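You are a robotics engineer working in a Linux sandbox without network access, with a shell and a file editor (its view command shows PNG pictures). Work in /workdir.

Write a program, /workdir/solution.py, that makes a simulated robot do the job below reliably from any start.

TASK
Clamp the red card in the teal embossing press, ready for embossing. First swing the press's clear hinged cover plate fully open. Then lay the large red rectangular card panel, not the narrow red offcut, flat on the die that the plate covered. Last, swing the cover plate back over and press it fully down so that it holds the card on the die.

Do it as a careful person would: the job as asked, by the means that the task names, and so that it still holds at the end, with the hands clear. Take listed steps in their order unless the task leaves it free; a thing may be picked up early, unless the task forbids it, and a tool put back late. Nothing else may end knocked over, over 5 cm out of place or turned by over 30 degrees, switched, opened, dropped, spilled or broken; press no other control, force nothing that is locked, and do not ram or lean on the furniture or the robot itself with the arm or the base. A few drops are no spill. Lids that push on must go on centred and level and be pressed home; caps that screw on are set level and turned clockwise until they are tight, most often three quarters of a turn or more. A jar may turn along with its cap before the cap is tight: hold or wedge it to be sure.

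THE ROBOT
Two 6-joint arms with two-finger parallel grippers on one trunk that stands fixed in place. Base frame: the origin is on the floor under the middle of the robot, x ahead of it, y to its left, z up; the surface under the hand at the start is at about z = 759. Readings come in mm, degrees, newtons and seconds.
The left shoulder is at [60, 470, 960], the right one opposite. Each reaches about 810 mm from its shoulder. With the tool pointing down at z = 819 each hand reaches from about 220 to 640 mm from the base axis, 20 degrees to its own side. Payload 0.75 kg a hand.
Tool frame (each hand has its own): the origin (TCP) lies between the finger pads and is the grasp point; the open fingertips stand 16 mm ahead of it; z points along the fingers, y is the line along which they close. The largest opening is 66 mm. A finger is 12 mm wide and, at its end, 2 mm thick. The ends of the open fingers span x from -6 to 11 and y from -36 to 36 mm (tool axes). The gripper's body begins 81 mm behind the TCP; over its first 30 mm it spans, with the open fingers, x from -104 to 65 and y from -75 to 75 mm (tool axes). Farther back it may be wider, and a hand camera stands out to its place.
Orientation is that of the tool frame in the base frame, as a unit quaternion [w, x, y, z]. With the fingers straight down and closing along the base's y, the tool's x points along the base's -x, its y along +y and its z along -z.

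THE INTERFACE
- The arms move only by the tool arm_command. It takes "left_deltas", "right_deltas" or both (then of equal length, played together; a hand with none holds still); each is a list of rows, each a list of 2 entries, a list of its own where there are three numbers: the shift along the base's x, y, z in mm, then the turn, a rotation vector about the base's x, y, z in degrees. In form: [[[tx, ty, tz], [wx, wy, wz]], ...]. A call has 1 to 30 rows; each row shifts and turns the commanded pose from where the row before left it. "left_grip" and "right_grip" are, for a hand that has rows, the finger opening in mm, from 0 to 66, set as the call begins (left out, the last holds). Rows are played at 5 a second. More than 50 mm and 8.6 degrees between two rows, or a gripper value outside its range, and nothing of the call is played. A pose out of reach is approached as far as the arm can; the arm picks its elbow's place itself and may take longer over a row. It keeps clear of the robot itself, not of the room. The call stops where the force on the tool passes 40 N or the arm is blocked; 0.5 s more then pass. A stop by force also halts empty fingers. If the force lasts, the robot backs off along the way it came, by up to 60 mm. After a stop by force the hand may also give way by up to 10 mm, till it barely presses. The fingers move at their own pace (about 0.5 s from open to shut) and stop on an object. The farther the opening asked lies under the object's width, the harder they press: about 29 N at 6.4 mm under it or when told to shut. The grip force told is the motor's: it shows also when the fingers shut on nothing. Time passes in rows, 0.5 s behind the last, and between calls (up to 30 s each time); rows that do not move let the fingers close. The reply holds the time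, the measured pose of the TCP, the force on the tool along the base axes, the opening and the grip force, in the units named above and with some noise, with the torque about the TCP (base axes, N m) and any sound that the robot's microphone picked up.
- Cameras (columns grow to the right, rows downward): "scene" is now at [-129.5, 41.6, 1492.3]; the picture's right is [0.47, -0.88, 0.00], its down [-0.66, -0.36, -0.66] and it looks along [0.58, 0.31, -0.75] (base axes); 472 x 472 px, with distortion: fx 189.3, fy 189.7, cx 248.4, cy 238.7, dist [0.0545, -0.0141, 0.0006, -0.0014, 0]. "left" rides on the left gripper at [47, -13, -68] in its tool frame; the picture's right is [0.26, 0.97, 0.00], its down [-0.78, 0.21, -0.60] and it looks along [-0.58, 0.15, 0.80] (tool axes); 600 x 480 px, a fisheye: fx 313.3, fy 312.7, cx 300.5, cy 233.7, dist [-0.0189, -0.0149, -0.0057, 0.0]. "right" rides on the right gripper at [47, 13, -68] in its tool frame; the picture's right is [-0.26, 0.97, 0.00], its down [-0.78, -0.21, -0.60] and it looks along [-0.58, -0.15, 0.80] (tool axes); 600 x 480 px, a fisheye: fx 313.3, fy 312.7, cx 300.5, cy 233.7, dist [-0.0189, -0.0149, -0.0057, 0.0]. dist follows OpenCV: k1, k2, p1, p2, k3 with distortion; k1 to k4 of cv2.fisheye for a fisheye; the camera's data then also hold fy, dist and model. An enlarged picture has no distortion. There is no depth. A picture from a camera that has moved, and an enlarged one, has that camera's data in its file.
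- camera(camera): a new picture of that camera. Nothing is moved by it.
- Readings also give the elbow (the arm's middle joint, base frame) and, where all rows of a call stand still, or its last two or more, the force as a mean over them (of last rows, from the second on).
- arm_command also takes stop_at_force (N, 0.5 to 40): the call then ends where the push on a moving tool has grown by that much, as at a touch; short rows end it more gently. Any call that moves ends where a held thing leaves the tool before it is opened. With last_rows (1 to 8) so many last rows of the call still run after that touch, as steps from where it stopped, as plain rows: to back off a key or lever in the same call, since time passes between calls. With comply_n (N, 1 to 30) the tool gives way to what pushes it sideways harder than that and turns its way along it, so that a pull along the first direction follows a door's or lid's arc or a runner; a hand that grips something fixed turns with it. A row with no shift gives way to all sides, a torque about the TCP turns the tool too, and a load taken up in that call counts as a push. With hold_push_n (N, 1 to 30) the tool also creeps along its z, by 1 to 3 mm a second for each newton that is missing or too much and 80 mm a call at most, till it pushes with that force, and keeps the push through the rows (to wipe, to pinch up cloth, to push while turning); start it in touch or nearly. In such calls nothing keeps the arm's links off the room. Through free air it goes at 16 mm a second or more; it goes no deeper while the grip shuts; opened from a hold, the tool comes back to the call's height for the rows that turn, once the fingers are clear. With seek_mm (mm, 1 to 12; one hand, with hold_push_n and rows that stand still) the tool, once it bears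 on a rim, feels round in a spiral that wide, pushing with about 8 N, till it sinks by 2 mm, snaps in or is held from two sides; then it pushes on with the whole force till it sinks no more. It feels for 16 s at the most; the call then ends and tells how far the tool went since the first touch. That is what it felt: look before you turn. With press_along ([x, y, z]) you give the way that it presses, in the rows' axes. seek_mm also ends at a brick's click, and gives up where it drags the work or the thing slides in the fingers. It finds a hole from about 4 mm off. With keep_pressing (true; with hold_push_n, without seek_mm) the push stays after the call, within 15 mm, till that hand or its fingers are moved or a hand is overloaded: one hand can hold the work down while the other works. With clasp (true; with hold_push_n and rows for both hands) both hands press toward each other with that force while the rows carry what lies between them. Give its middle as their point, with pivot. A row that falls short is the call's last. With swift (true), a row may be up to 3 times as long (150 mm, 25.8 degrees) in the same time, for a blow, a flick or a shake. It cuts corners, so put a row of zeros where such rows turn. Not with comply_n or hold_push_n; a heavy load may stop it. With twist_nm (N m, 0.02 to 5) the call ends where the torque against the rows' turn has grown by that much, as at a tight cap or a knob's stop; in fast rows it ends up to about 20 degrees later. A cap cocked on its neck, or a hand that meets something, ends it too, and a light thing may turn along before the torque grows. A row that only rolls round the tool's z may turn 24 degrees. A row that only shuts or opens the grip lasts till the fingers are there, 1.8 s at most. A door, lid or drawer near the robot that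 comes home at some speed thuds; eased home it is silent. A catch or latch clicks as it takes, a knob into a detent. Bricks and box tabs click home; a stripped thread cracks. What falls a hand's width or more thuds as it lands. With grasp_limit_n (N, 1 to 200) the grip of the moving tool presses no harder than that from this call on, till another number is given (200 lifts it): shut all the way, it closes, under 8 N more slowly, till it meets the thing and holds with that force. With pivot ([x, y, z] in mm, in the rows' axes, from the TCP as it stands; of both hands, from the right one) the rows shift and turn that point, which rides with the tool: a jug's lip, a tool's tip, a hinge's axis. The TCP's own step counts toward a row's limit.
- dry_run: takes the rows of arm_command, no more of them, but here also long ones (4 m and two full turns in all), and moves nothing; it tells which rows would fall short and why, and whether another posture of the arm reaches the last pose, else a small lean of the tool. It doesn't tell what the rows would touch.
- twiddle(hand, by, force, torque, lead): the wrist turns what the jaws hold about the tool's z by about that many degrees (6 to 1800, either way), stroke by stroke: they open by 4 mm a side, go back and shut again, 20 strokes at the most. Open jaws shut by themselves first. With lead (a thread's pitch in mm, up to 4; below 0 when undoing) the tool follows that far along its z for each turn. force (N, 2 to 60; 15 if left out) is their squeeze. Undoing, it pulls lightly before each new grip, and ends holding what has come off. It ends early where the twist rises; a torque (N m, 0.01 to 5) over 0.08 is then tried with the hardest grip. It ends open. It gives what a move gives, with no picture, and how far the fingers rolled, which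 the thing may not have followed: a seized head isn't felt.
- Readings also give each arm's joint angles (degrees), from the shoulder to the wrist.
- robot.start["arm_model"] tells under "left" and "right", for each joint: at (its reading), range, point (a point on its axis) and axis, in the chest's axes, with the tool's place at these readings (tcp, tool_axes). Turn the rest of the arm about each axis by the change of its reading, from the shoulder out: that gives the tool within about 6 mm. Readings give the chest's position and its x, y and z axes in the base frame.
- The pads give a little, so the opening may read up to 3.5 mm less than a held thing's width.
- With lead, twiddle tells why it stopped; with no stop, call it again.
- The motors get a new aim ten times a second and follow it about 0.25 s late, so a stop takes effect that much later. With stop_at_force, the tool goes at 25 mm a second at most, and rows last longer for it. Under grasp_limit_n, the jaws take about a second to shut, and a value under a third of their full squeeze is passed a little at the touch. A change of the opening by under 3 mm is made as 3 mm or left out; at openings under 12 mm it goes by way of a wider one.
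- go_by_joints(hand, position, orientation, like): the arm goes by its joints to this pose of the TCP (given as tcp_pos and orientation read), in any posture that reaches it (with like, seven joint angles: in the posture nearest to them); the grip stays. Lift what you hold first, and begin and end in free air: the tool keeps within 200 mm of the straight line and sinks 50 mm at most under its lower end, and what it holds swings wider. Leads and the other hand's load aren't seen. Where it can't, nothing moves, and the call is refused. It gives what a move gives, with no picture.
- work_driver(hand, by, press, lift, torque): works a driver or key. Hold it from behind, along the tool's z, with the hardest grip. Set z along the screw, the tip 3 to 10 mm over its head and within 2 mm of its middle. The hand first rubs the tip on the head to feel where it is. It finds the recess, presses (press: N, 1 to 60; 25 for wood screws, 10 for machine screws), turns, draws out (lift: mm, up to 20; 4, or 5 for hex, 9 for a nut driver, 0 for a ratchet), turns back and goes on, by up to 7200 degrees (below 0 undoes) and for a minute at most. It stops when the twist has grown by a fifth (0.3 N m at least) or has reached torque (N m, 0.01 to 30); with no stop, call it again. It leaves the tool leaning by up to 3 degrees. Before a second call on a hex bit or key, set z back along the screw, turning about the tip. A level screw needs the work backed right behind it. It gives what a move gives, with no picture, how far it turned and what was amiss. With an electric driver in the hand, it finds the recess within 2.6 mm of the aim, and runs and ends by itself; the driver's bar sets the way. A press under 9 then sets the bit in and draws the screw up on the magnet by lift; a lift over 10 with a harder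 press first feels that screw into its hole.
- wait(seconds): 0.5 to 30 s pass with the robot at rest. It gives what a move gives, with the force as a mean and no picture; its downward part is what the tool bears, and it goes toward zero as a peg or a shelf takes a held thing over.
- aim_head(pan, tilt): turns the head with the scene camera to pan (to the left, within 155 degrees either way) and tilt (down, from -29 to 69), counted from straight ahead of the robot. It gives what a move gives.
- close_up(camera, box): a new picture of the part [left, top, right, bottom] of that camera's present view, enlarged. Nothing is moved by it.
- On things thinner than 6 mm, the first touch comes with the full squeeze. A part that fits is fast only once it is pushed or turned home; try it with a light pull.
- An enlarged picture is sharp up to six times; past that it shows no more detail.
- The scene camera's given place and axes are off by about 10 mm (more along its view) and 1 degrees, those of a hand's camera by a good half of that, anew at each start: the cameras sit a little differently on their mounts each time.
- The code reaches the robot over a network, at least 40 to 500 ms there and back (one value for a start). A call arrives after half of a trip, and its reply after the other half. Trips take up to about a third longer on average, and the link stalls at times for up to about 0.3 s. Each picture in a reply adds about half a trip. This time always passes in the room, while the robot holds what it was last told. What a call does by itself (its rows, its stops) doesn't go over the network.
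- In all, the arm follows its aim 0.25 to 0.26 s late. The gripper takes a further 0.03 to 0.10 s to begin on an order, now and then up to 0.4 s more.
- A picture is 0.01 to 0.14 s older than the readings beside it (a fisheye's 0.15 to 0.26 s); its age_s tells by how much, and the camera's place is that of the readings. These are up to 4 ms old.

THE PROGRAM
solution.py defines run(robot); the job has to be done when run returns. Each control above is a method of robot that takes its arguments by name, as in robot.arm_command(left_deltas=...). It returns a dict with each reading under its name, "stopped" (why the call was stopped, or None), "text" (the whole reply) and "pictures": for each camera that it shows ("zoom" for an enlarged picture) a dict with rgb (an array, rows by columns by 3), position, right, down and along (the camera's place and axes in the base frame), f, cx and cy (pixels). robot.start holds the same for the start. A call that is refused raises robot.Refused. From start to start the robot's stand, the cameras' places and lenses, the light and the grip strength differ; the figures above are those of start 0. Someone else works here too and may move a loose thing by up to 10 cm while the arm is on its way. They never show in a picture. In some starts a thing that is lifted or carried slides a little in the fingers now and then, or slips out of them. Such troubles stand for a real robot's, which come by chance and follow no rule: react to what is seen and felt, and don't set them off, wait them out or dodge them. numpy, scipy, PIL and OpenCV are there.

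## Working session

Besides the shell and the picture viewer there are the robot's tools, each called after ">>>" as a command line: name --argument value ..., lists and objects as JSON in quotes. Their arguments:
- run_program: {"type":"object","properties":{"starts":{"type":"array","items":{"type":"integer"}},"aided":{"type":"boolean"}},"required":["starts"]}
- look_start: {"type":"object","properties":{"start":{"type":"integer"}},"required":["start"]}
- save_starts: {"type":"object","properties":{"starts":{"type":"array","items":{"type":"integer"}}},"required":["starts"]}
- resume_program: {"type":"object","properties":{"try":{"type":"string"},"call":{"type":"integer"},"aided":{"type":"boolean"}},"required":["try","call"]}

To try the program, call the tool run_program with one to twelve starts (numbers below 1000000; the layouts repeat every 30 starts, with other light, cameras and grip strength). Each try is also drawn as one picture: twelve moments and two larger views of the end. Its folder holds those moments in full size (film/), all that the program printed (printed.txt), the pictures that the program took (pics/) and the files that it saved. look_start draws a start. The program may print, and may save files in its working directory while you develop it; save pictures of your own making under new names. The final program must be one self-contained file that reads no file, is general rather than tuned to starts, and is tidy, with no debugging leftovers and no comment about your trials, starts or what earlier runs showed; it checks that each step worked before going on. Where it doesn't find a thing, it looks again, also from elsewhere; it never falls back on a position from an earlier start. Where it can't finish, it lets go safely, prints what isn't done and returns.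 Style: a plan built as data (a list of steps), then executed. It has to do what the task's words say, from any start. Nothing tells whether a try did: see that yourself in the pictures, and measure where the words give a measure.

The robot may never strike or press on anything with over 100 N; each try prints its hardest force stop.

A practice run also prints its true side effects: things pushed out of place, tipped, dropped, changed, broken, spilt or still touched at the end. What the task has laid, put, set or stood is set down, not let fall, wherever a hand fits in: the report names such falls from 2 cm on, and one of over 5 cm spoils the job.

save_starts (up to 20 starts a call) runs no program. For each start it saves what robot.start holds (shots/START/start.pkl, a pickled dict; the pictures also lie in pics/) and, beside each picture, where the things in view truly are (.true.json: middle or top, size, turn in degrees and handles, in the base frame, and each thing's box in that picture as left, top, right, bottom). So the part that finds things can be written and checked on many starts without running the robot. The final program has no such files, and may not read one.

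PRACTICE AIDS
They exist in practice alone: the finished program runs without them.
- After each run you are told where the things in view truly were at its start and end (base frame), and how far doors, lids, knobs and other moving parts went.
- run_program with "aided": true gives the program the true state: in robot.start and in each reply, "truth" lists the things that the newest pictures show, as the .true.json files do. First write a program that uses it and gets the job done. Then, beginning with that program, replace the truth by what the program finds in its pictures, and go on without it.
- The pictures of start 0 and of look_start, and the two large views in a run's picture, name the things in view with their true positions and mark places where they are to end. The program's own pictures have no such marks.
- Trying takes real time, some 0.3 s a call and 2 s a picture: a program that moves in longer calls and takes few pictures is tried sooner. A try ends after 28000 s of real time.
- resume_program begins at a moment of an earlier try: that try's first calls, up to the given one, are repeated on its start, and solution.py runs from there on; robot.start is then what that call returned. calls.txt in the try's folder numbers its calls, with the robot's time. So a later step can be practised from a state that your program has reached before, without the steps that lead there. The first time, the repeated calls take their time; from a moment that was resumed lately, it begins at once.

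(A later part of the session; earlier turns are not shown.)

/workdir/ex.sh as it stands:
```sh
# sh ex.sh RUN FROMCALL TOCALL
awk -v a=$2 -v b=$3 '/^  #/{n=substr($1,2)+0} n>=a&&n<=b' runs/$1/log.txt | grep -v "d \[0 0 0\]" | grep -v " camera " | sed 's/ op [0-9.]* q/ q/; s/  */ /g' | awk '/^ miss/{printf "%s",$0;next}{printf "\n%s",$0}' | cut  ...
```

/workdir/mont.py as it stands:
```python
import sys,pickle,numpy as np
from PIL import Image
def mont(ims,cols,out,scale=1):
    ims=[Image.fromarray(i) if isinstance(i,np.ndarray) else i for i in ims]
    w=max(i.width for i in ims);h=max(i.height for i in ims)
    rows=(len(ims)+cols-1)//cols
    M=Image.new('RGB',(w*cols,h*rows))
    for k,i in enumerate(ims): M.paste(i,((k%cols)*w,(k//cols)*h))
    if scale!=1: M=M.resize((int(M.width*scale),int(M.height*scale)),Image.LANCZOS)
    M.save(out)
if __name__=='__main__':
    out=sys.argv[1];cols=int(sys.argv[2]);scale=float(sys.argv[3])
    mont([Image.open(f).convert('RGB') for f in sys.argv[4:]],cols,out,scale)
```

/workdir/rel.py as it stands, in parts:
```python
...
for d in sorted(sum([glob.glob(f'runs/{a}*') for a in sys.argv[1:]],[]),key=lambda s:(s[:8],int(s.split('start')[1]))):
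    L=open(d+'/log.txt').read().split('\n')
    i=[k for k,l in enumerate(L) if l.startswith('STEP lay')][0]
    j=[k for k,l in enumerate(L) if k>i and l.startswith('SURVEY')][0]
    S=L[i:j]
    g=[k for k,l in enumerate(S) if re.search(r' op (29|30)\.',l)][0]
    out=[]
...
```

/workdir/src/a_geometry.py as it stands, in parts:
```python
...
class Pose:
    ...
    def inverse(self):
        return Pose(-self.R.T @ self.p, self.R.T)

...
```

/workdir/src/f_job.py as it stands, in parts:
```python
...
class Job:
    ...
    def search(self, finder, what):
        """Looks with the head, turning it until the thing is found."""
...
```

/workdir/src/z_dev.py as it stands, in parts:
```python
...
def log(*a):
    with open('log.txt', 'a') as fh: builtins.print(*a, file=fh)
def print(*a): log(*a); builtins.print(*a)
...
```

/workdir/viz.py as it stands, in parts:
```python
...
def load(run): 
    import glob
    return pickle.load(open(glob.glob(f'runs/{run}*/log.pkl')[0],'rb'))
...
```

```bash
cd /workdir && cat kin.py k2.py | cut -c1-200; sh ex.sh 020_start25 93 99 170; sh ex.sh 020_start22 96 97 330
```

```text
from dev import *
from lib import fk,ik
M=pickle.load(open('shots/0/start.pkl','rb'))['arm_model']
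np.set_printoptions(precision=0,suppress=True,linewidth=150)
def follow(side,poses,q=None,n=6,show=True):
    m=M[side];q=np.array(m['at']) if q is None else q;cur=Pose(*fk(m,q));u,_,vt=np.linalg.svd(cur.R);cur.R=u@vt
    for name,P in poses:
        w=rotvec_of(P.R@cur.R.T);worst=0;m6=999;q0=q
        for t in np.linspace(0,1,n+1)[1:]:
            q,e=ik(m,cur.p+(P.p-cur.p)*t,turn(w*t)@cur.R,q);worst=max(worst,e);m6=min(m6,abs(q[5]))
        cur=P
        if show: print(f'  {name:8s}',q[[0,1,3,4,5,6]],'err %.0f'%worst,'min|j6| %.0f'%m6,'wrist',P.p-200*P.R[:,2])
    return q
if __name__=='__main__':
  for y0 in(-30,70):
    print('right',y0);O=vec(405,y0,799)
    for yaw,pitch in((35,35),(45,30)):
        T=Pose(O+[-108,25,8],hand_axes(yaw,pitch,-90))
        ps=[('park',Pose(vec(330,-300,1020),hand_axes(0,90,0))),('over',T.shifted([0,-30,100])),('tab',T)]
        for a in(45,90,108): ps.append((str(a),Pose(T.turned([a,0,0],O+[0,-64,3]).p,hand_axes(yaw,pitch,-90+a))))
        follow('right',ps)
    print('left',y0)
    for yaw in(-45,-55):
        C=Pose(vec(400-60,y0+280+45,857),hand_axes(yaw,0,90));D=Pose(O+[-60,45,35],hand_axes(yaw,12,90))
        follow('left',[('park',Pose(vec(350,y0+380,1050),hand_axes(0,90,0))),('over',Pose(C.p+[0,30,100],hand_axes(yaw,30,90))),('pre',C.shifted(-50*C.R[:,2])),('card',C),('up',C.shifted([0,0,50])),('
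exec(open('kin.py').read().split("if __name__")[0])
exec(open('src/f_job.py').read().split('# ---------------------------------------------------------------- the job')[0])
for y0 in (-30,20,70):
    S=Pose(vec(325,y0+65,825),hand_axes(-44,48,-90))
    follow('left',[('steep',S),('a',backed(S,15,40)),('b',Pose(backed(S,30,130).p,hand_axes(-50,15,-90))),('ready',READY['left'])],np.array([55,30,0,118,10,-15,80.]),n=12)

 #93 t122.0 l d [ 0.4 0.4 -2.4] p [364.2, 80.2, 849.5] F [-5.9, 6.1, 9.4] q [ 48 32 130 -13 -58 98]  miss [-0.2 -1.1 -0.1] [-0. 0.1 -0. ]
 #95 t125.4 l d [ 2.3 -0.5 5.2] p [365.4, 85.0, 838.7] F [-0.5, 3.5, -10.2] q [ 53 25 127 6 -32 87]  miss [ 0.8 3. -2.1] [ 0.5 -0.1 0.3]
 #96 t127.0 l d [ 1.2 -2.5 -7.5] p [366.5, 83.6, 830.8] F [0.2, 0.0, -6.1] q [ 56 24 118 69 -12 33]  miss [-0.1 1.1 -0.4] [ 0.5 -0.7 0. ]
 #97 t128.5 l d [-10. 10. -3.9] p [360.0, 89.3, 831.4] F [9.1, -10.0, -8.7] q [ 56 22 120 67 -12 36]  miss [ 0.6 -0.1 0.2] [0.2 0.1 0.1]
 #98 t130.6 l d [-13.6 14.5 0.5] p [345.5, 104.0, 833.0] F [8.8, -11.1, -7.0] q [ 57 20 125 56 -13 48]  miss [0.6 0.8 1.8] [-0.4 -0. -0.1]
 #99 t136.5 l d [-26.9 385.4 193. ] p [318.9, 482.5, 1038.6] F [-5.7, -9.6, 1.0] q [ -50 -8 141 -107 -98 137]  miss [ 6.6 -4.8 11.4] [-2.2 0.5 0.3]


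 #96 t131.6 l d [-11.9 13.7 1.6] p [310.0, 73.6, 829.9] F [7.0, -9.9, -10.6] q [ 64 22 125 54 -19 45]  miss [ 0.4 -0.8 2.2] [-0.2 -0.3 0.5]
 #97 t137.3 l d [-39.1 404.6 194.2] p [273.8, 453.3, 1036.6] F [-3.3, -9.2, 1.0] q [ -51 -12 146 -114 -104 127] ['left hand out of reach, approached as far as the arm can: row 25 (row 25: joint 5 at its end (1 is at the shoulder); short by 19.0 mm and 1.0 degrees)'] miss [ 9.2 -23.3 12.9] [-2.3 0.7 0.5]
```

```bash
cd /workdir && cat > t5.py <<'E'
import glob,re,sys,pickle
from dev import *
np.set_printoptions(precision=1)
for d in sorted(glob.glob('runs/01[789]_start*')+glob.glob('runs/020_start*')):
    L=open(d+'/log.txt').read().split('\n')
    i=[k for k,l in enumerate(L) if l.startswith('STEP lay')][0]
    g=[k for k,l in enumerate(L) if k>i and re.search(r' op (29|30)\.',l)][0]
    j=[k for k,l in enumerate(L) if k>i and l.startswith('SURVEY')][0]
    fits=[l.split()[0] for l in L[i:g] if l.strip().startswith('fit')]
    A,B=(pickle.load(open(f'{d}/{f}.pkl','rb')) for f in fits[-2:])
    tcp=(Pose(*A['guess'])@Pose(*A['got'][:2]).inverse())(A['pivot'])
    print(d[5:].ljust(12),Pose(*B['got'][:2]).inverse()(tcp),L[j].split('laid')[1].split('pressed')[0].replace(' ',''))
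E
python3 t5.py
```

```text
017_start2   [-51.6  49.5   1.3] ([4.6,-4.9,-0.0],0.0)
017_start4   [-53.6  48.4  -0.2] ([6.8,-0.6,-0.0],-2.3)
017_start7   [-54.7  49.5   0.8] ([4.9,-5.8,0.0],0.9)
017_start9   [-53.   49.1   2.1] ([4.3,-5.0,-0.0],0.1)
018_start10  [-54.6  50.4  -0.8] ([4.2,-4.4,-0.0],-0.1)
018_start11  [-52.9  48.3   1.6] ([2.3,-4.6,-0.0],0.4)
018_start12  [-55.2  49.7   2.3] ([-3.4,6.7,0.0],-1.9)
018_start13  [-50.3  50.1  -0.5] ([2.6,-3.2,-0.0],1.6)
018_start14  [-52.8  49.9   1.7] ([4.4,-1.6,-0.0],-1.7)
018_start15  [-49.4  49.7   1. ] ([0.4,-4.3,-0.0],0.8)
018_start16  [-51.3  51.    0.4] ([7.2,-2.5,-0.0],-2.3)
018_start17  [-52.   50.3   0. ] ([-0.7,-2.6,-0.0],2.0)
018_start18  [-50.5  49.8  -0.6] ([1.0,-3.0,-0.0],1.6)
018_start19  [-49.4  50.8  -0.7] ([-0.2,-2.7,-0.0],2.0)
018_start20  [-53.2  48.6   1.1] ([1.6,-3.0,-0.0],1.7)
018_start8   [-50.7  49.3  -0.4] ([1.1,-4.9,0.0],3.5)
019_start10  [-55.   49.2  -0.2] ([-2.0,-5.0,-0.0],8.6)
019_start15  [-50.9  49.4   1.5] ([-0.9,-3.3,-0.0],1.6)
019_start17  [-52.1  49.    0. ] ([-0.6,-4.7,0.0],1.8)
019_start20  [-54.5  49.3   1.1] ([4.4,-4.8,-0.0],1.6)
019_start21  [-50.9  49.3  -0.5] ([3.9,-4.7,-0.0],0.6)
019_start8   [-53.4  50.    1.8] ([0.3,-4.0,-0.0],0.9)
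020_start15  [-49.4  49.9   1.1] ([-1.8,-3.4,-0.0],1.5)
020_start17  [-53.   49.6   0.7] ([-6.1,0.1,-0.0],1.7)
020_start22  [-50.7  48.8  -0.2] ([-21.6,10.7,0.0],2.8)
020_start23  [-48.1  50.7   0.2] ([-6.4,0.1,-0.0],4.2)
020_start24  [-51.5  50.6   0.2] ([5.3,-3.3,-0.0],-0.8)
020_start25  [-54.9  49.2   1.3] ([-19.3,19.2,0.0],-1.6)
020_start26  [-51.3  49.    1.8] ([-0.0,-1.9,-0.0],2.8)
020_start27  [-51.5  49.2   1.2] ([0.9,-2.2,-0.0],1.1)
```

```bash
cd /workdir && ls && cat build.sh && wc -l src/*.py && cat src/f_job.py
```

```text
ba.py
base.py
build.sh
cardmove.py
dev.py
e0.py
e1.py
e2.py
e3.py
e4.py
e5.py
e6.py
e7.py
e8.py
e9.py
ex.sh
fing.py
k2.py
kin.py
lag.py
lg.sh
lib.py
mont.py
pics
pm.py
pressmove.py
refit.py
rel.py
runs
shots
solution.py
src
start0
summ.py
swing.py
t1.py
t2.py
t3.py
t4.py
t5.py
tab.py
viz.py
cat src/[a-y]_*.py src/z_dev.py $1 > solution.py
   69 src/a_geometry.py
  232 src/b_vision.py
   94 src/c_models.py
  193 src/d_robot.py
   87 src/e_find.py
  354 src/f_job.py
   59 src/z_dev.py
 1088 total


# ---------------------------------------------------------------- poses of the hands

HEAD_AIMS = ((15, 52), (0, 55), (30, 50), (15, 40))
PARK = {"left": Pose(vec(300, 560, 1050), hand_axes(80, 90, 0)),
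        "right": Pose(vec(300, -380, 1020), hand_axes(0, 90, 0))}
READY = {"left": Pose(vec(310, 480, 1020), hand_axes(-62, 10, -90)),
         "right": Pose(vec(280, -260, 1020), hand_axes(20, 30, 135))}
READY_JOINTS = {"left": (-40, -10, 0, 150, -90, -90, 100), "right": (75, -10, 0, 140, 80, -60, 100)}
STEEP_JOINTS = (45, 20, 0, 80, 0, 40, 0)

PRESS_FORCE = 16.0                      # newtons on the shut cover
PINCH = vec(-47, 33, 0)                 # where the fingertips meet on the card
FAR_CORNER = vec(CARD_HALF[0], -CARD_HALF[1], 0)
LANDING = level_pose([-2, 3, 0])        # short of the die's middle, as the card slides forward off the finger


def lower_tip_at(point, axes, opening, side):
    """The tool's pose that puts the tip of the finger on this side at the point."""
    return Pose(point - axes @ vec(TIP_X, side * opening / 2, TIP_Z), axes)


def cage(angle):
    """The opening that holds the tab loosely: wider where the fingers slant across the plate."""
    return np.interp(angle, (36, 52), (36, 26))


def tab_hold(angle):
    """The right hand, in the press's frame, with the tab between its fingers.

    Near the bed only the lower fingertip fits under the tab's corner, and the hand comes from above
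    and from the side to clear the desk and the robot. Higher up it lines up with the hinge. It goes
    little deeper meanwhile, since the tab would bind on the slanting finger.
    """
    tip = vec(np.interp(angle, (6, 12, 20, 44, 76), (-101.2, -97, -94.5, -94.5, -91)),
              np.interp(angle, (12, 60), (27.3, 36)), np.interp(angle, (12, 25), (-6, -9)))
    ahead = hand_axes(np.interp(angle, (10, 40, 70), (45, 15, 0)), np.interp(angle, (30, 90), (30, 35)), 0)[:, 2]
    sideways = unit(np.cross(cover_at(min(angle, 100)).R[:, 2], ahead))
    axes = np.column_stack([sideways, np.cross(ahead, sideways), ahead])
    return lower_tip_at(cover_at(angle)(tip), axes, cage(angle), -1)


def clearance(card):
    """How far a card, given in the press's frame, keeps from the low frame round the die."""
    return np.min(DIE_HALF - np.abs(card_corners(card)[:, :2]))


def on_press(card):
    """Whether a card, given in the press's frame, lies on its bed."""
    return np.all(np.abs(card.p) < (*BED[1][:2], 12))


def apart(card, other):
    """How far the card's corners have gone between two poses."""
    return np.linalg.norm(card_corners(card) - card_corners(other), axis=1).max()


def backed(pose, distance, up=0.0):
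    """The pose drawn back, level, from where the fingers point, and raised."""
    return pose.shifted(-distance * unit(pose.R[:, 2] * [1, 1, 0]) + [0, 0, up])


def tipped_card(height):
    """The card, in the press's frame, tipped so that the hand clears the desk; its far corner is at this height."""
    return level_pose([0, 0, 0]).turned(16 * vec(0.8, 0.6, 0), FAR_CORNER).shifted([0, 0, height])


# ---------------------------------------------------------------- the job

class Job:
    """What is known of the work, and the actions that carry it on."""

    def __init__(self, robot):
        self.left, self.right, self.head = Hand(robot, "left"), Hand(robot, "right"), Head(robot)
        self.ready = self.surveyed = self.pressed = False
        self.press = None               # the press's pose
        self.angle = 0.0                # its cover's angle
        self.loose = None               # the card's pose where it was last seen off the press
        self.held = None                # its pose in the left hand's frame, while it is there
        self.laid = None                # its pose in the press's frame, while it lies there

    @property
    def is_open(self):
        return self.angle > OPEN_ANGLE - 3

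    @property
    def is_shut(self):
        return self.angle < 3

    @property
    def is_seated(self):
        """Whether the card lies flat on the die. One that touches the die's frame may rest on its lip."""
        return self.laid is not None and clearance(self.laid) > (0.4 if self.angle > 45 else -0.6)

    # ---- looking

    def search(self, finder, what):
        """Looks with the head, turning it until the thing is found."""
        for pan, tilt in HEAD_AIMS:
            self.head.aim(pan, tilt)
            found = finder(self.head)
            if found is not None:
                return found
        raise Trouble(f"{what} is not to be seen")

    def see_card_near(self, guess, spread, gain=1):
        view = self.head.zoom(card_corners(guess, 40))
        view.layers[RED] *= gain
        seen, match = fit(view, card_outline, guess, guess.p, spread, search=45)
        return seen if match > 0.75 else None

    def see_held_card(self):
        """Measures where the card sits in the hand; tells whether it is there."""
        seen = self.see_card_near(self.left.pose @ self.held, (10, 10, 1.5, 1, 1, 6))
        self.held = seen and self.left.pose.inverse() @ seen
        return seen is not None

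    def see_laid_card(self, guess, gain=1):
        seen = self.see_card_near(self.press @ level_pose(guess.p * [1, 1, 0], guess.yaw), LEVEL, gain)
        return seen and self.press.inverse() @ seen

    def survey(self):
        """Finds the press, how its cover stands and where the card is."""
        self.press, self.angle = self.search(partial(find_press, last=self.press), "the press")
        if self.laid and self.angle < 45:
            faint = self.see_laid_card(self.laid, gain=4)
            if faint and apart(faint, self.laid) > 2:
                self.laid = faint
        elif not (self.held and self.see_held_card()):
            card = self.search(find_card, "the card")
            local = self.press.inverse() @ card
            if on_press(local):
                self.laid = self.see_laid_card(local) or local
            else:
                self.loose, self.laid = card, None
        self.surveyed = True

    def locate_by_press(self, hand, angle, spread, search):
        view = hand.look()
        if not self.laid:
            view.hide(view.red(), 3)
        return hand.locate(view, partial(press_outline, angle=angle, card=self.laid), self.press, spread, search)

    # ---- actions

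    def get_ready(self):
        for hand in (self.right, self.left):
            park = PARK[hand.side]
            for yaw in (0, -30, 30, -60):
                hand.move(park.turned([0, 0, yaw], park.p), grip=66)
                if hand.calibrate_camera():
                    break
            hand.swing(READY[hand.side], READY_JOINTS[hand.side])
        self.ready = True

    def stand_back(self):
        """Draws the hands out of the work and out of the head's view; a held card stays held."""
        for hand in (self.right, self.left):
            if hand.off(READY[hand.side])[0] > 60:
                out = 0 if hand is self.left and self.held else 45
                hand.move(backed(hand.pose, out, 3), backed(hand.pose, out, max(40, 990 - hand.pose.p[2])), step=15)
                hand.swing(READY[hand.side], READY_JOINTS[hand.side])

    def reach_tab(self, angle):
        hand, hold = self.right, self.press @ tab_hold(angle)
        if angle:
            way = ((40, 10, 60, OFF, 20),)
        else:
            way = ((34, 45, 60, OFF, 30), (22, 14, cage(0), OFF, 15), (13, 0, cage(0), NEARLY, 15))
        hand.find_bearings(backed(hold, 45, 70 if angle else 100), partial(self.locate_by_press, hand, angle), 60)
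        for distance, up, opening, spread, search in way:
            hand.settle(backed(hold, distance, up), within=(3 if angle else 1.5) + up / 6, grip=opening)
            if not self.locate_by_press(hand, angle, spread, search):
                raise Trouble("the right hand does not see the press")
        hand.settle(hold, step=5, within=3 if angle else 1.5)
        hand.grip(cage(angle))

    def swing_cover(self, angles, looks=(), step=6.0):
        for angle in angles:
            with suppress(Slipped):                 # the tab has play between the fingers
                self.right.move(self.press @ tab_hold(angle), step=step, grip=cage(angle))
            if angle in looks:
                self.locate_by_press(self.right, angle, NEARLY, 15)

    def open_cover(self):
        hand, self.pressed = self.right, False
        self.reach_tab(0)
        self.swing_cover((6, 12, *range(20, 109, 8), 112), looks=(28, 52))
        hand.move(backed(hand.pose, 45), grip=40, step=10)
        hand.move(backed(hand.pose, 0, 70), READY["right"])

    def take_card(self):
        hand, card = self.left, self.loose
        if card.p[2] < DESK_Z + 60:
            raise Trouble("the card lies too low for a finger to get under it")
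        yaw = np.clip(-62 - card.yaw, -75, -50)
        pinch, vantage = (lower_tip_at(PINCH, hand_axes(yaw, pitch, -90), 0, 1) for pitch in (0, 25))

        def locate(spread, search):
            return hand.locate(hand.look(), card_outline, card, spread, search)

        hand.correct(hand.read.shifted(0.7 * self.right.shift_error))       # most of that error is the head's
        hand.find_bearings(backed(card @ vantage, 50, 105), locate, 66)
        for up, spread, search in ((48, OFF, 40), (32, NEARLY, 15)):
            hand.settle(backed(card @ pinch, 35, up), within=up / 8, grip=44)
            if not locate(spread, search):
                raise Trouble("the left hand does not see the card where it was")
        hand.settle(backed(card @ pinch, 30), within=2.5)
        locate((0.5, 0.5, 4, 1, 1, 0.5), 0)
        seen = self.see_card_near(card, LEVEL)
        if not seen or apart(seen, card) > 3:
            raise Trouble("the card has been moved")
        hand.settle(card @ pinch, step=8)
        hand.grip(0)
        self.held = hand.pose.inverse() @ card
        hand.move(backed(card @ pinch, 0, 30), step=10)
        seen, match = fit(hand.look(), card_outline, hand.pose @ pinch.inverse(), hand.pose.p, (1, 1, 4, 4, 4, 1), 15)
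        self.held = hand.pose.inverse() @ seen if match > 0.7 else pinch.inverse()

    def lay_card(self):
        hand = self.left

        def holding(height):
            return self.press @ LANDING @ tipped_card(height) @ self.held.inverse()

        hand.move(holding(60).shifted([0, 120, 10]), holding(50))
        for height, spread, search in ((50, OFF, 40), (15, NEARLY, 15), (2, NEARLY, 0)):
            hand.settle(holding(height), within=1.5 + height / 6, step=10)
            self.locate_by_press(hand, OPEN_ANGLE, spread, search)
            if not self.see_held_card():
                raise Trouble("the card is not in the hand")
        hand.settle(holding(0), within=2)
        self.release_card()

    def release_card(self):
        """Lowers the card's edge on one finger and draws that finger out, so steeply that the card stays behind."""
        hand, seat, opening = self.left, vec(TIP_X, 0, TIP_Z - 20), 30
        rim, self.held = self.held.inverse()(seat) * [1, 1, 0], None
        yaw = np.degrees(np.arctan2(*(self.press.R.T @ hand.pose.R)[1::-1, 2]))

        def under_rim(height, axes):
            return self.press @ LANDING @ Pose(rim + [0, 0, height] - axes @ (seat + [0, opening / 2, 0]), axes)

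        steep = under_rim(18, hand_axes(-44, 48, -90))
        hand.grip(opening)
        hand.move(backed(under_rim(24, hand_axes((yaw - 44) / 2, 32, -90)), 1), step=5)
        for distance in (2, 12, 32):
            hand.move(backed(steep, distance), step=5)
        hand.move(backed(hand.pose, 15, 40), Pose(backed(hand.pose, 30, 130).p, hand_axes(-50, 15, -90)), READY["left"])

    def follow_card(self):
        """Measures, in one picture from the left hand, how the card lies on the die."""
        hand, believed = self.left, self.press @ self.laid
        view, tool = hand.look(), hand.pose
        card, match = fit(view, card_outline, believed, believed.p, (10, 10, 2, 1, 1, 5), search=60)
        view.hide(view.red(), 3)
        if match < 0.7 or not hand.locate(view, partial(press_outline, angle=OPEN_ANGLE), self.press, NEARLY, 15):
            raise Trouble("the left hand does not see the card where it was")
        card = self.press.inverse() @ hand.pose @ tool.inverse() @ card
        self.laid = level_pose(card.p * [1, 1, 0], card.yaw)

    def seat_card(self):
        """Slides the card to the middle of the die, with two fingertips pressed on it."""
        hand, axes = self.left, hand_axes(-48, 65, 0)
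        touch = Pose(vec(-15, 15, 1) - axes @ vec(8, 0, TIP_Z), axes)
        over = self.press @ level_pose(self.laid.p) @ touch
        hand.swing(backed(over, 40, 170), STEEP_JOINTS)
        hand.find_bearings(backed(over, 0, 70), partial(self.locate_by_press, hand, OPEN_ANGLE), 56)
        hand.move(backed(over, 0, 35), backed(over, 0, 12), step=12)
        self.follow_card()
        hand.press_down(3, rest=12)
        for _ in range(6):
            self.follow_card()
            if clearance(self.laid) > 1.5:
                break
            hand.move(self.press @ self.laid.inverse() @ self.press.inverse() @ hand.pose, step=2, degrees=1)
        hand.move(backed(hand.pose, 0, 70), backed(over, 40, 170), step=15)
        hand.swing(READY["left"], READY_JOINTS["left"])

    def close_cover(self):
        hand = self.right
        self.reach_tab(OPEN_ANGLE)
        self.swing_cover((*range(100, 19, -8), 12), looks=(52, 28))
        self.swing_cover((8, 4, 0), step=0.8)
        hand.move(backed(hand.pose, 10, -2), step=0.8)
        hand.move(backed(hand.pose, 10), backed(hand.pose, 20, 30), backed(hand.pose, 40, 100), READY["right"])

    def press_cover(self):
        hand = self.right
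        on_plate = self.press @ lower_tip_at(vec(-70, 36, PLATE[1][2] + 2), hand_axes(45, 38, 90), 0, -1)
        hand.move(backed(on_plate, 60, 100), backed(on_plate, 50, 45), grip=40)
        self.locate_by_press(hand, 0, OFF, 30)
        hand.move(backed(on_plate, 0, 25), grip=0)
        hand.move(backed(on_plate, 0, 5), step=8)
        hand.press_down(PRESS_FORCE, rest=15)
        self.pressed = hand.force[2] > PRESS_FORCE / 2 and hand.off(on_plate)[0] < 15
        hand.move(backed(hand.pose, 0, 70), step=15)
        hand.move(backed(hand.pose, 30, 80), READY["right"])

    def let_go(self):
        """Puts a card that is still held back where it came from, and takes the hands away."""
        if self.held:
            hand, place = self.left, self.loose @ self.held.inverse()
            hand.move(backed(hand.pose, 0, 40), backed(place, 0, 50))
            hand.settle(backed(place, 0, 2), within=3, step=8)
            hand.grip(44)
            self.held = None
        self.stand_back()


@dataclass
class Step:
    name: str
    act: Callable
    done: Callable
    tries: int = 4


PLAN = [
    Step("get the hands ready", Job.get_ready, lambda job: job.ready),
    Step("see how things stand", Job.stand_back, lambda job: job.surveyed, tries=10),
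    Step("swing the cover plate open", Job.open_cover, lambda job: job.is_open or job.is_seated),
    Step("take the card", Job.take_card, lambda job: job.held or job.laid),
    Step("lay the card on the die", Job.lay_card, lambda job: job.laid),
    Step("seat the card in the die's frame", Job.seat_card, lambda job: job.is_seated),
    Step("swing the cover plate back", Job.close_cover, lambda job: job.is_seated and job.angle < 45),
    Step("press the cover plate down", Job.press_cover, lambda job: job.pressed and job.is_shut),
]


def attempt(robot, name, *actions):
    try:
        for action in actions:
            action()
    except (Trouble, robot.Refused) as trouble:
        print(f"{name}: {trouble}")
        return False
    return True


def run(robot):
    """Carries out the first step that is not done, looks at the result, and so on to the plan's end."""
    job, tries = Job(robot), Counter()
    while left_to_do := [step for step in PLAN if not step.done(job)]:
        step = left_to_do[0]
        if tries[step.name] == step.tries:
            attempt(robot, "let go", job.let_go)
            print("Not done:", "; ".join(step.name for step in left_to_do))
            return
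        tries[step.name] += 1
        job.surveyed = False
        attempt(robot, step.name, partial(step.act, job), job.survey)
    print("The card is clamped on the die.")
```

```bash
cd /workdir && cat src/a_geometry.py src/d_robot.py src/z_dev.py e0.py
```

```text
import itertools
from collections import Counter
from contextlib import suppress
from dataclasses import dataclass
from functools import partial
from typing import Callable

import cv2
import numpy as np
from scipy.spatial.transform import Rotation


# ---------------------------------------------------------------- geometry (mm, degrees)

def vec(*values):
    return np.array(values, float)


def unit(v):
    v = np.asarray(v, float)
    return v / np.maximum(np.linalg.norm(v, axis=-1, keepdims=True), 1e-9)


def turn(rotvec):
    return Rotation.from_rotvec(np.radians(rotvec)).as_matrix()


def rotvec_of(matrix):
    return np.degrees(Rotation.from_matrix(matrix).as_rotvec())


@dataclass
class Pose:
    p: np.ndarray
    R: np.ndarray

    def __matmul__(self, other):
        return Pose(self.p + self.R @ other.p, self.R @ other.R)

    def __call__(self, points):
        return np.asarray(points, float) @ self.R.T + self.p

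    def inverse(self):
        return Pose(-self.R.T @ self.p, self.R.T)

    def shifted(self, shift):
        return Pose(self.p + shift, self.R)

    def turned(self, rotvec, pivot):
        rotation = turn(rotvec)
        return Pose(pivot + rotation @ (self.p - pivot), rotation @ self.R)

    @property
    def yaw(self):
        return np.degrees(np.arctan2(self.R[1, 0], self.R[0, 0]))

    @property
    def tilt(self):
        return np.degrees(np.arccos(np.clip(self.R[2, 2], -1, 1)))


def level_pose(position, yaw=0.0):
    return Pose(np.array(position, float), turn([0, 0, yaw]))


def hand_axes(yaw, pitch, roll):
    """Fingers pointing along yaw and pitch (down); with roll 0 they close sideways."""
    level = np.array([[0, 0, 1], [0, 1, 0], [-1, 0, 0]], float)
    return turn([0, 0, yaw]) @ turn([0, pitch, 0]) @ level @ turn([0, 0, roll])


# ---------------------------------------------------------------- the robot

# How far a pose may be off in a fit: mm along, and degrees about, the base's axes.
FAR_OFF, OFF, NEARLY = (20, 20, 14, 3, 3, 3), (6, 6, 6, 2, 2, 2), (3, 3, 3, 1, 1, 1)
LEVEL = (10, 10, 0.1, 0.1, 0.1, 6)


class Trouble(Exception):
    """A step did not go as it should."""


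class Slipped(Trouble):
    """A move ended because the fingers lost touch with a thing between them."""


class Hand:
    """One arm. Poses are true ones: the motors' readings, corrected by what the hand's camera last saw."""

    STILL = [[0, 0, 0], [0, 0, 0]]

    def __init__(self, robot, side):
        self.robot, self.side = robot, side
        self.model = robot.start["arm_model"][side]
        self.chest = Pose(vec(*robot.start["chest position"]), np.array(robot.start["chest axes"], float).T)
        self.mount = level_pose([0, 0, 0])          # the tool as the camera sees it, from the tool as read
        self.shift_error, self.turn_error = np.zeros(3), np.eye(3)
        self.way = np.zeros(7)                      # in which direction each joint last went
        self.take(robot.start)

    def take(self, reply):
        w, x, y, z = reply[f"{self.side}_orientation"]
        self.read = Pose(vec(*reply[f"{self.side}_tcp_pos"]), Rotation.from_quat([x, y, z, w]).as_matrix())
        self.joints = vec(*reply[f"{self.side}_joint angles"])
        self.force = vec(*reply[f"{self.side}_wrist_force"])
        self.opening = reply[f"{self.side}_opening"]
        return reply

    def check(self, reply):
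        if why := reply["stopped"]:
            raise (Slipped if "left the tool" in why else Trouble)(f"the {self.side} hand was {why}")

    @property
    def pose(self):
        return Pose(self.read.p + self.shift_error, self.turn_error @ self.read.R)

    def as_read(self, pose):
        return Pose(pose.p - self.shift_error, self.turn_error.T @ pose.R)

    def correct(self, true_pose):
        self.shift_error, self.turn_error = true_pose.p - self.read.p, true_pose.R @ self.read.R.T

    def jacobian(self, joints):
        """How the tool shifts and turns for one degree of each joint."""
        link, lines = self.chest, []
        for at, point, axis, angle in zip(self.model["at"], self.model["point"], self.model["axis"], joints):
            lines.append((link(point), link.R @ axis))
            link = link @ level_pose([0, 0, 0]).turned(vec(*axis) * (angle - at), vec(*point))
        tcp = link(self.model["tcp"])
        return np.array([[*np.radians(np.cross(axis, tcp - point)), *axis] for point, axis in lines]).T

    def slack(self):
        """How many degrees each joint's aim travels before the joint turns back; the shoulder's grows with reach."""
        reach = np.linalg.norm((self.read.p - self.chest(self.model["point"][1]))[:2])
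        return vec(0.3, 0.0037 * reach, 0, 0.8, 0.3, 0.5, 0.35)

    def rows_through(self, poses, step, degrees):
        """Rows through the poses, with a row that takes up the slack wherever joints turn back."""
        rows, last, joints = [], self.read, self.joints
        for pose in map(self.as_read, poses):
            leg = np.concatenate([pose.p - last.p, rotvec_of(pose.R @ last.R.T)])
            count = int(np.ceil(max(np.linalg.norm(leg[:3]) / step, np.linalg.norm(leg[3:]) / degrees, 1e-6)))
            for _ in range(count):
                jacobian = self.jacobian(joints)
                travel = np.linalg.lstsq(jacobian, leg, rcond=1e-4)[0]
                way = np.where(np.abs(travel) > 0.15, np.sign(travel), self.way)
                if np.any(way != self.way):
                    rows.append(jacobian @ (self.slack() * (way - self.way) / 2))
                rows.append(leg / count)
                joints, self.way = joints + travel / count, way
            last = pose
        return [row.reshape(2, 3).tolist() for row in rows]

    def play(self, rows, grip=None, **options):
        if grip is not None:
            options[f"{self.side}_grip"] = float(grip)
        for first in range(0, len(rows), 30):
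            self.check(self.take(self.robot.arm_command(**{f"{self.side}_deltas": rows[first:first + 30]}, **options)))

    def move(self, *poses, step=30.0, degrees=7.0, rest=1, **options):
        self.play(self.rows_through(poses, step, degrees) + [self.STILL] * rest, **options)

    def swing(self, pose, joints):
        """Goes to the pose in the posture that is nearest to these joint angles."""
        pose, before = self.as_read(pose), self.joints
        x, y, z, w = Rotation.from_matrix(pose.R).as_quat().tolist()
        reply = self.take(self.robot.go_by_joints(hand=self.side, position=pose.p.tolist(),
                                                  orientation=[w, x, y, z], like=list(joints)))
        self.way = np.clip(self.joints - before, -1, 1)
        self.check(reply)

    def grip(self, opening):
        self.move(rest=3, grip=opening)

    def press_down(self, newtons, rest):
        self.move(rest=rest, hold_push_n=newtons, press_along=[0, 0, -1])

    def off(self, goal):
        return np.linalg.norm(self.pose.p - goal.p), np.linalg.norm(rotvec_of(self.pose.R @ goal.R.T))

    def settle(self, goal, within=1.5, tries=6, **options):
        """Goes to the goal and takes up what the soft joints leave over."""
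        for _ in range(tries):
            if max(self.off(goal)) < within:
                return
            self.move(goal, **options)
        if max(self.off(goal)) > within + 5:
            raise Trouble(f"the {self.side} hand does not get to its place")

    def picture(self):
        """A picture from the hand, with the camera where it is believed to be truly."""
        self.move()
        view = View(self.robot.camera(camera=self.side)["pictures"][self.side])
        view.camera = self.pose @ self.mount.inverse() @ self.read.inverse() @ view.camera
        return view

    def look(self):
        view = self.picture()
        return view.hide(finger_mask(view, self.pose, self.opening), 6)

    def calibrate_camera(self):
        """Finds from the fingers in the picture how the camera sits on its mount."""
        view = self.picture()
        seen, match = fit(view, partial(finger_outline, opening=self.opening), self.pose, view.camera.p,
                          (9, 9, 9, 0.6, 0.6, 0.6), search=70)
        if match > 0.92:
            self.mount = self.mount @ self.pose.inverse() @ seen
        return match > 0.92

    def locate(self, view, outline_from, thing, spread, search):
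        """Corrects the hand's pose by a thing whose pose is known; tells whether the thing was seen."""
        seen, match = fit(view, outline_from, thing, self.pose.p, spread, search)
        if match > 0.7:
            self.correct(thing @ seen.inverse() @ self.pose)
        return match > 0.7

    def find_bearings(self, vantage, locate, opening):
        """Looks from the vantage, or from round it, until a look bears out where the hand is believed to be."""
        for shift in ((0, 0, 0), (30, 0, 20), (0, 35, 20), (0, -35, 20), (-25, 0, 40)):
            for _ in range(3):
                self.settle(vantage.shifted(shift), within=15, grip=opening)
                believed = self.pose
                if not locate(FAR_OFF, 85):
                    break
                if self.off(believed)[0] < 12:
                    return
        raise Trouble(f"the {self.side} hand does not see its work")


class Head:
    """The scene camera. Its pose is corrected by the press, which stands level on the desk."""

    def __init__(self, robot):
        self.robot = robot
        self.correction = level_pose([0, 0, 0])
        self.aimed = self.whole = None

    def aim(self, pan, tilt):
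        if (pan, tilt) != self.aimed:
            self.robot.aim_head(pan=pan, tilt=tilt)
            self.aimed = pan, tilt

    def corrected(self, picture):
        view = View(picture)
        view.camera = self.correction @ view.camera
        return view

    def look(self):
        self.whole = self.corrected(self.robot.camera(camera="scene")["pictures"]["scene"])
        return self.whole

    def correct(self, correction):
        self.correction = correction @ self.correction
        self.whole.camera = correction @ self.whole.camera

    def zoom(self, points):
        """An enlarged picture that shows all these points."""
        pixels = self.whole.project(points)
        half = np.clip(np.ptp(pixels, axis=0).max() / 2 + 4, self.whole.size[0] / 12, self.whole.size.min() / 2)
        middle = np.clip((pixels.min(axis=0) + pixels.max(axis=0)) / 2, half, self.whole.size - half)
        box = [int(v) for v in (*(middle - half), *(middle + half))]
        return self.corrected(self.robot.close_up(camera="scene", box=box)["pictures"]["zoom"])


# ---- development only
import pickle, time
LOG = []
import builtins
def log(*a):
    with open('log.txt', 'a') as fh: builtins.print(*a, file=fh)
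def print(*a): log(*a); builtins.print(*a)
np.set_printoptions(precision=1, suppress=True, linewidth=200)
class Spy:
    def __init__(s, robot): s._r = robot; s.start = robot.start; s.Refused = robot.Refused; s.n = 0; s.truth = {}; pickle.dump((0, 'start', {}, {k: v for k, v in robot.start.items() if k != 'pictures'}), open('calls.pkl', 'wb'))
    def __getattr__(s, name):
        f = getattr(s._r, name)
        def g(**kw):
            r = f(**kw); s.n += 1
            with open('calls.pkl', 'ab') as fh: pickle.dump((s.n, name, kw, {k: v for k, v in r.items() if k != 'pictures'}), fh)
            if 'truth' in r:
                T = r['truth']; T = T.get('things', T) if isinstance(T, dict) else T
                for t in T: s.truth[t['name']] = t
            if name in ('arm_command', 'go_by_joints'):
                for side in ('left', 'right'):
                    if side + '_deltas' in kw or kw.get('hand') == side:
                        d = np.array(kw.get(side + '_deltas', [[[0, 0, 0]] * 2])).sum(0)
                        log(f'  #{s.n} t{r["time_s"]} {side[0]} d', np.round(d[0], 1), 'p', r[side + '_tcp_pos'], 'F', r[side + '_wrist_force'], 'op', r[side + '_opening'], 'q', np.round(r[side + '_joint angles']).astype(int)[[0,1,3,4,5,6]], r['stopped'] or '', [l for l in r['text'].split('\n') if 'sound' in l or 'short' in l or 'heard' in l or 'click' in l or 'thud' in l or 'slip' in l] or '')
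            elif name in ('camera', 'close_up') and 'truth' in r:
                c = s.truth.get('press cover plate', {}); k = s.truth.get('card panel', {}); b = s.truth.get('press bed', {})
                log(f'  #{s.n} {name} {kw["camera"]} cover', c.get('now'), 'bed', b.get('now'), 'card', k.get('centre'), k.get('yaw'), k.get('tilt'))
            return r
        return g
_fit = fit
def fit(view, outline_from, guess, pivot, spread, search=0.0):
    t = time.process_time(); P, q = _fit(view, outline_from, guess, pivot, spread, search)
    log('    fit%02d' % (len(LOG) + 1), getattr(outline_from, 'func', outline_from).__name__, '%.2f' % q, 'shift', np.round(P(guess.inverse()(pivot)) - pivot, 1), 'turn', np.round(rotvec_of(P.R @ guess.R.T), 1), 'at', np.round(P.p, 1), '%.1fs' % (time.process_time() - t))
    ol = outline_from(P.inverse()(view.camera.p)); ol = ol[view.shows(P(ol.points))]
    a = (255 * np.clip(view.rgb / 1.15, 0, 1) ** .7).astype(np.uint8)
    if len(ol):
        px, n, c = find_edges(view, ol, P, 3); u0 = view.project(P(ol.points))
        for u, k in zip(u0, (np.linalg.norm(px - u0, axis=1) < 1.5) & (c > .015)): cv2.circle(a, tuple(np.rint(u).astype(int).tolist()), 1, (255, 255, 0) if k else (255, 0, 255), -1)
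    pickle.dump(dict(rgb=view.rgb.astype(np.float16), cam=(view.camera.p, view.camera.R), v={k: getattr(view, k) for k in ('focal', 'centre', 'fisheye', 'dist', 'size', 'hidden')}, fn=getattr(outline_from, 'func', outline_from).__name__, kw={k: (x.p, x.R) if isinstance(x, Pose) else x for k, x in getattr(outline_from, 'keywords', {}).items()}, guess=(guess.p, guess.R), pivot=pivot, spread=spread, search=search, got=(P.p, P.R, q)), open('fit%02d.pkl' % (len(LOG) + 1), 'wb'))
    LOG.append(0); cv2.imwrite('fit%02d.jpg' % len(LOG), a[..., ::-1])
    return P, q

_move = Hand.move
def _mv(self, *poses, **kw):
    _move(self, *poses, **kw)
    if poses: log('      miss', self.pose.p - poses[-1].p, rotvec_of(self.pose.R @ poses[-1].R.T))
Hand.move = _mv
_survey = Job.survey
def _sv(self):
    _survey(self); f = lambda P: None if P is None else (np.round(P.p, 1).tolist(), round(float(P.yaw), 1))
    log('SURVEY angle', self.angle, 'loose', f(self.loose), 'held', self.held is not None, 'laid', f(self.laid), 'pressed', self.pressed)
Job.survey = _sv
_attempt = attempt
def attempt(robot, name, *a): log('STEP', name); return _attempt(robot, name, *a)
_fc = Job.follow_card
def _f(self):
    _fc(self); log('   FOLLOW', self.laid.p, round(self.laid.yaw, 1), 'clear %.1f' % clearance(self.laid))
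Job.follow_card = _f
_run = run
def run(robot): _run(Spy(robot))
```

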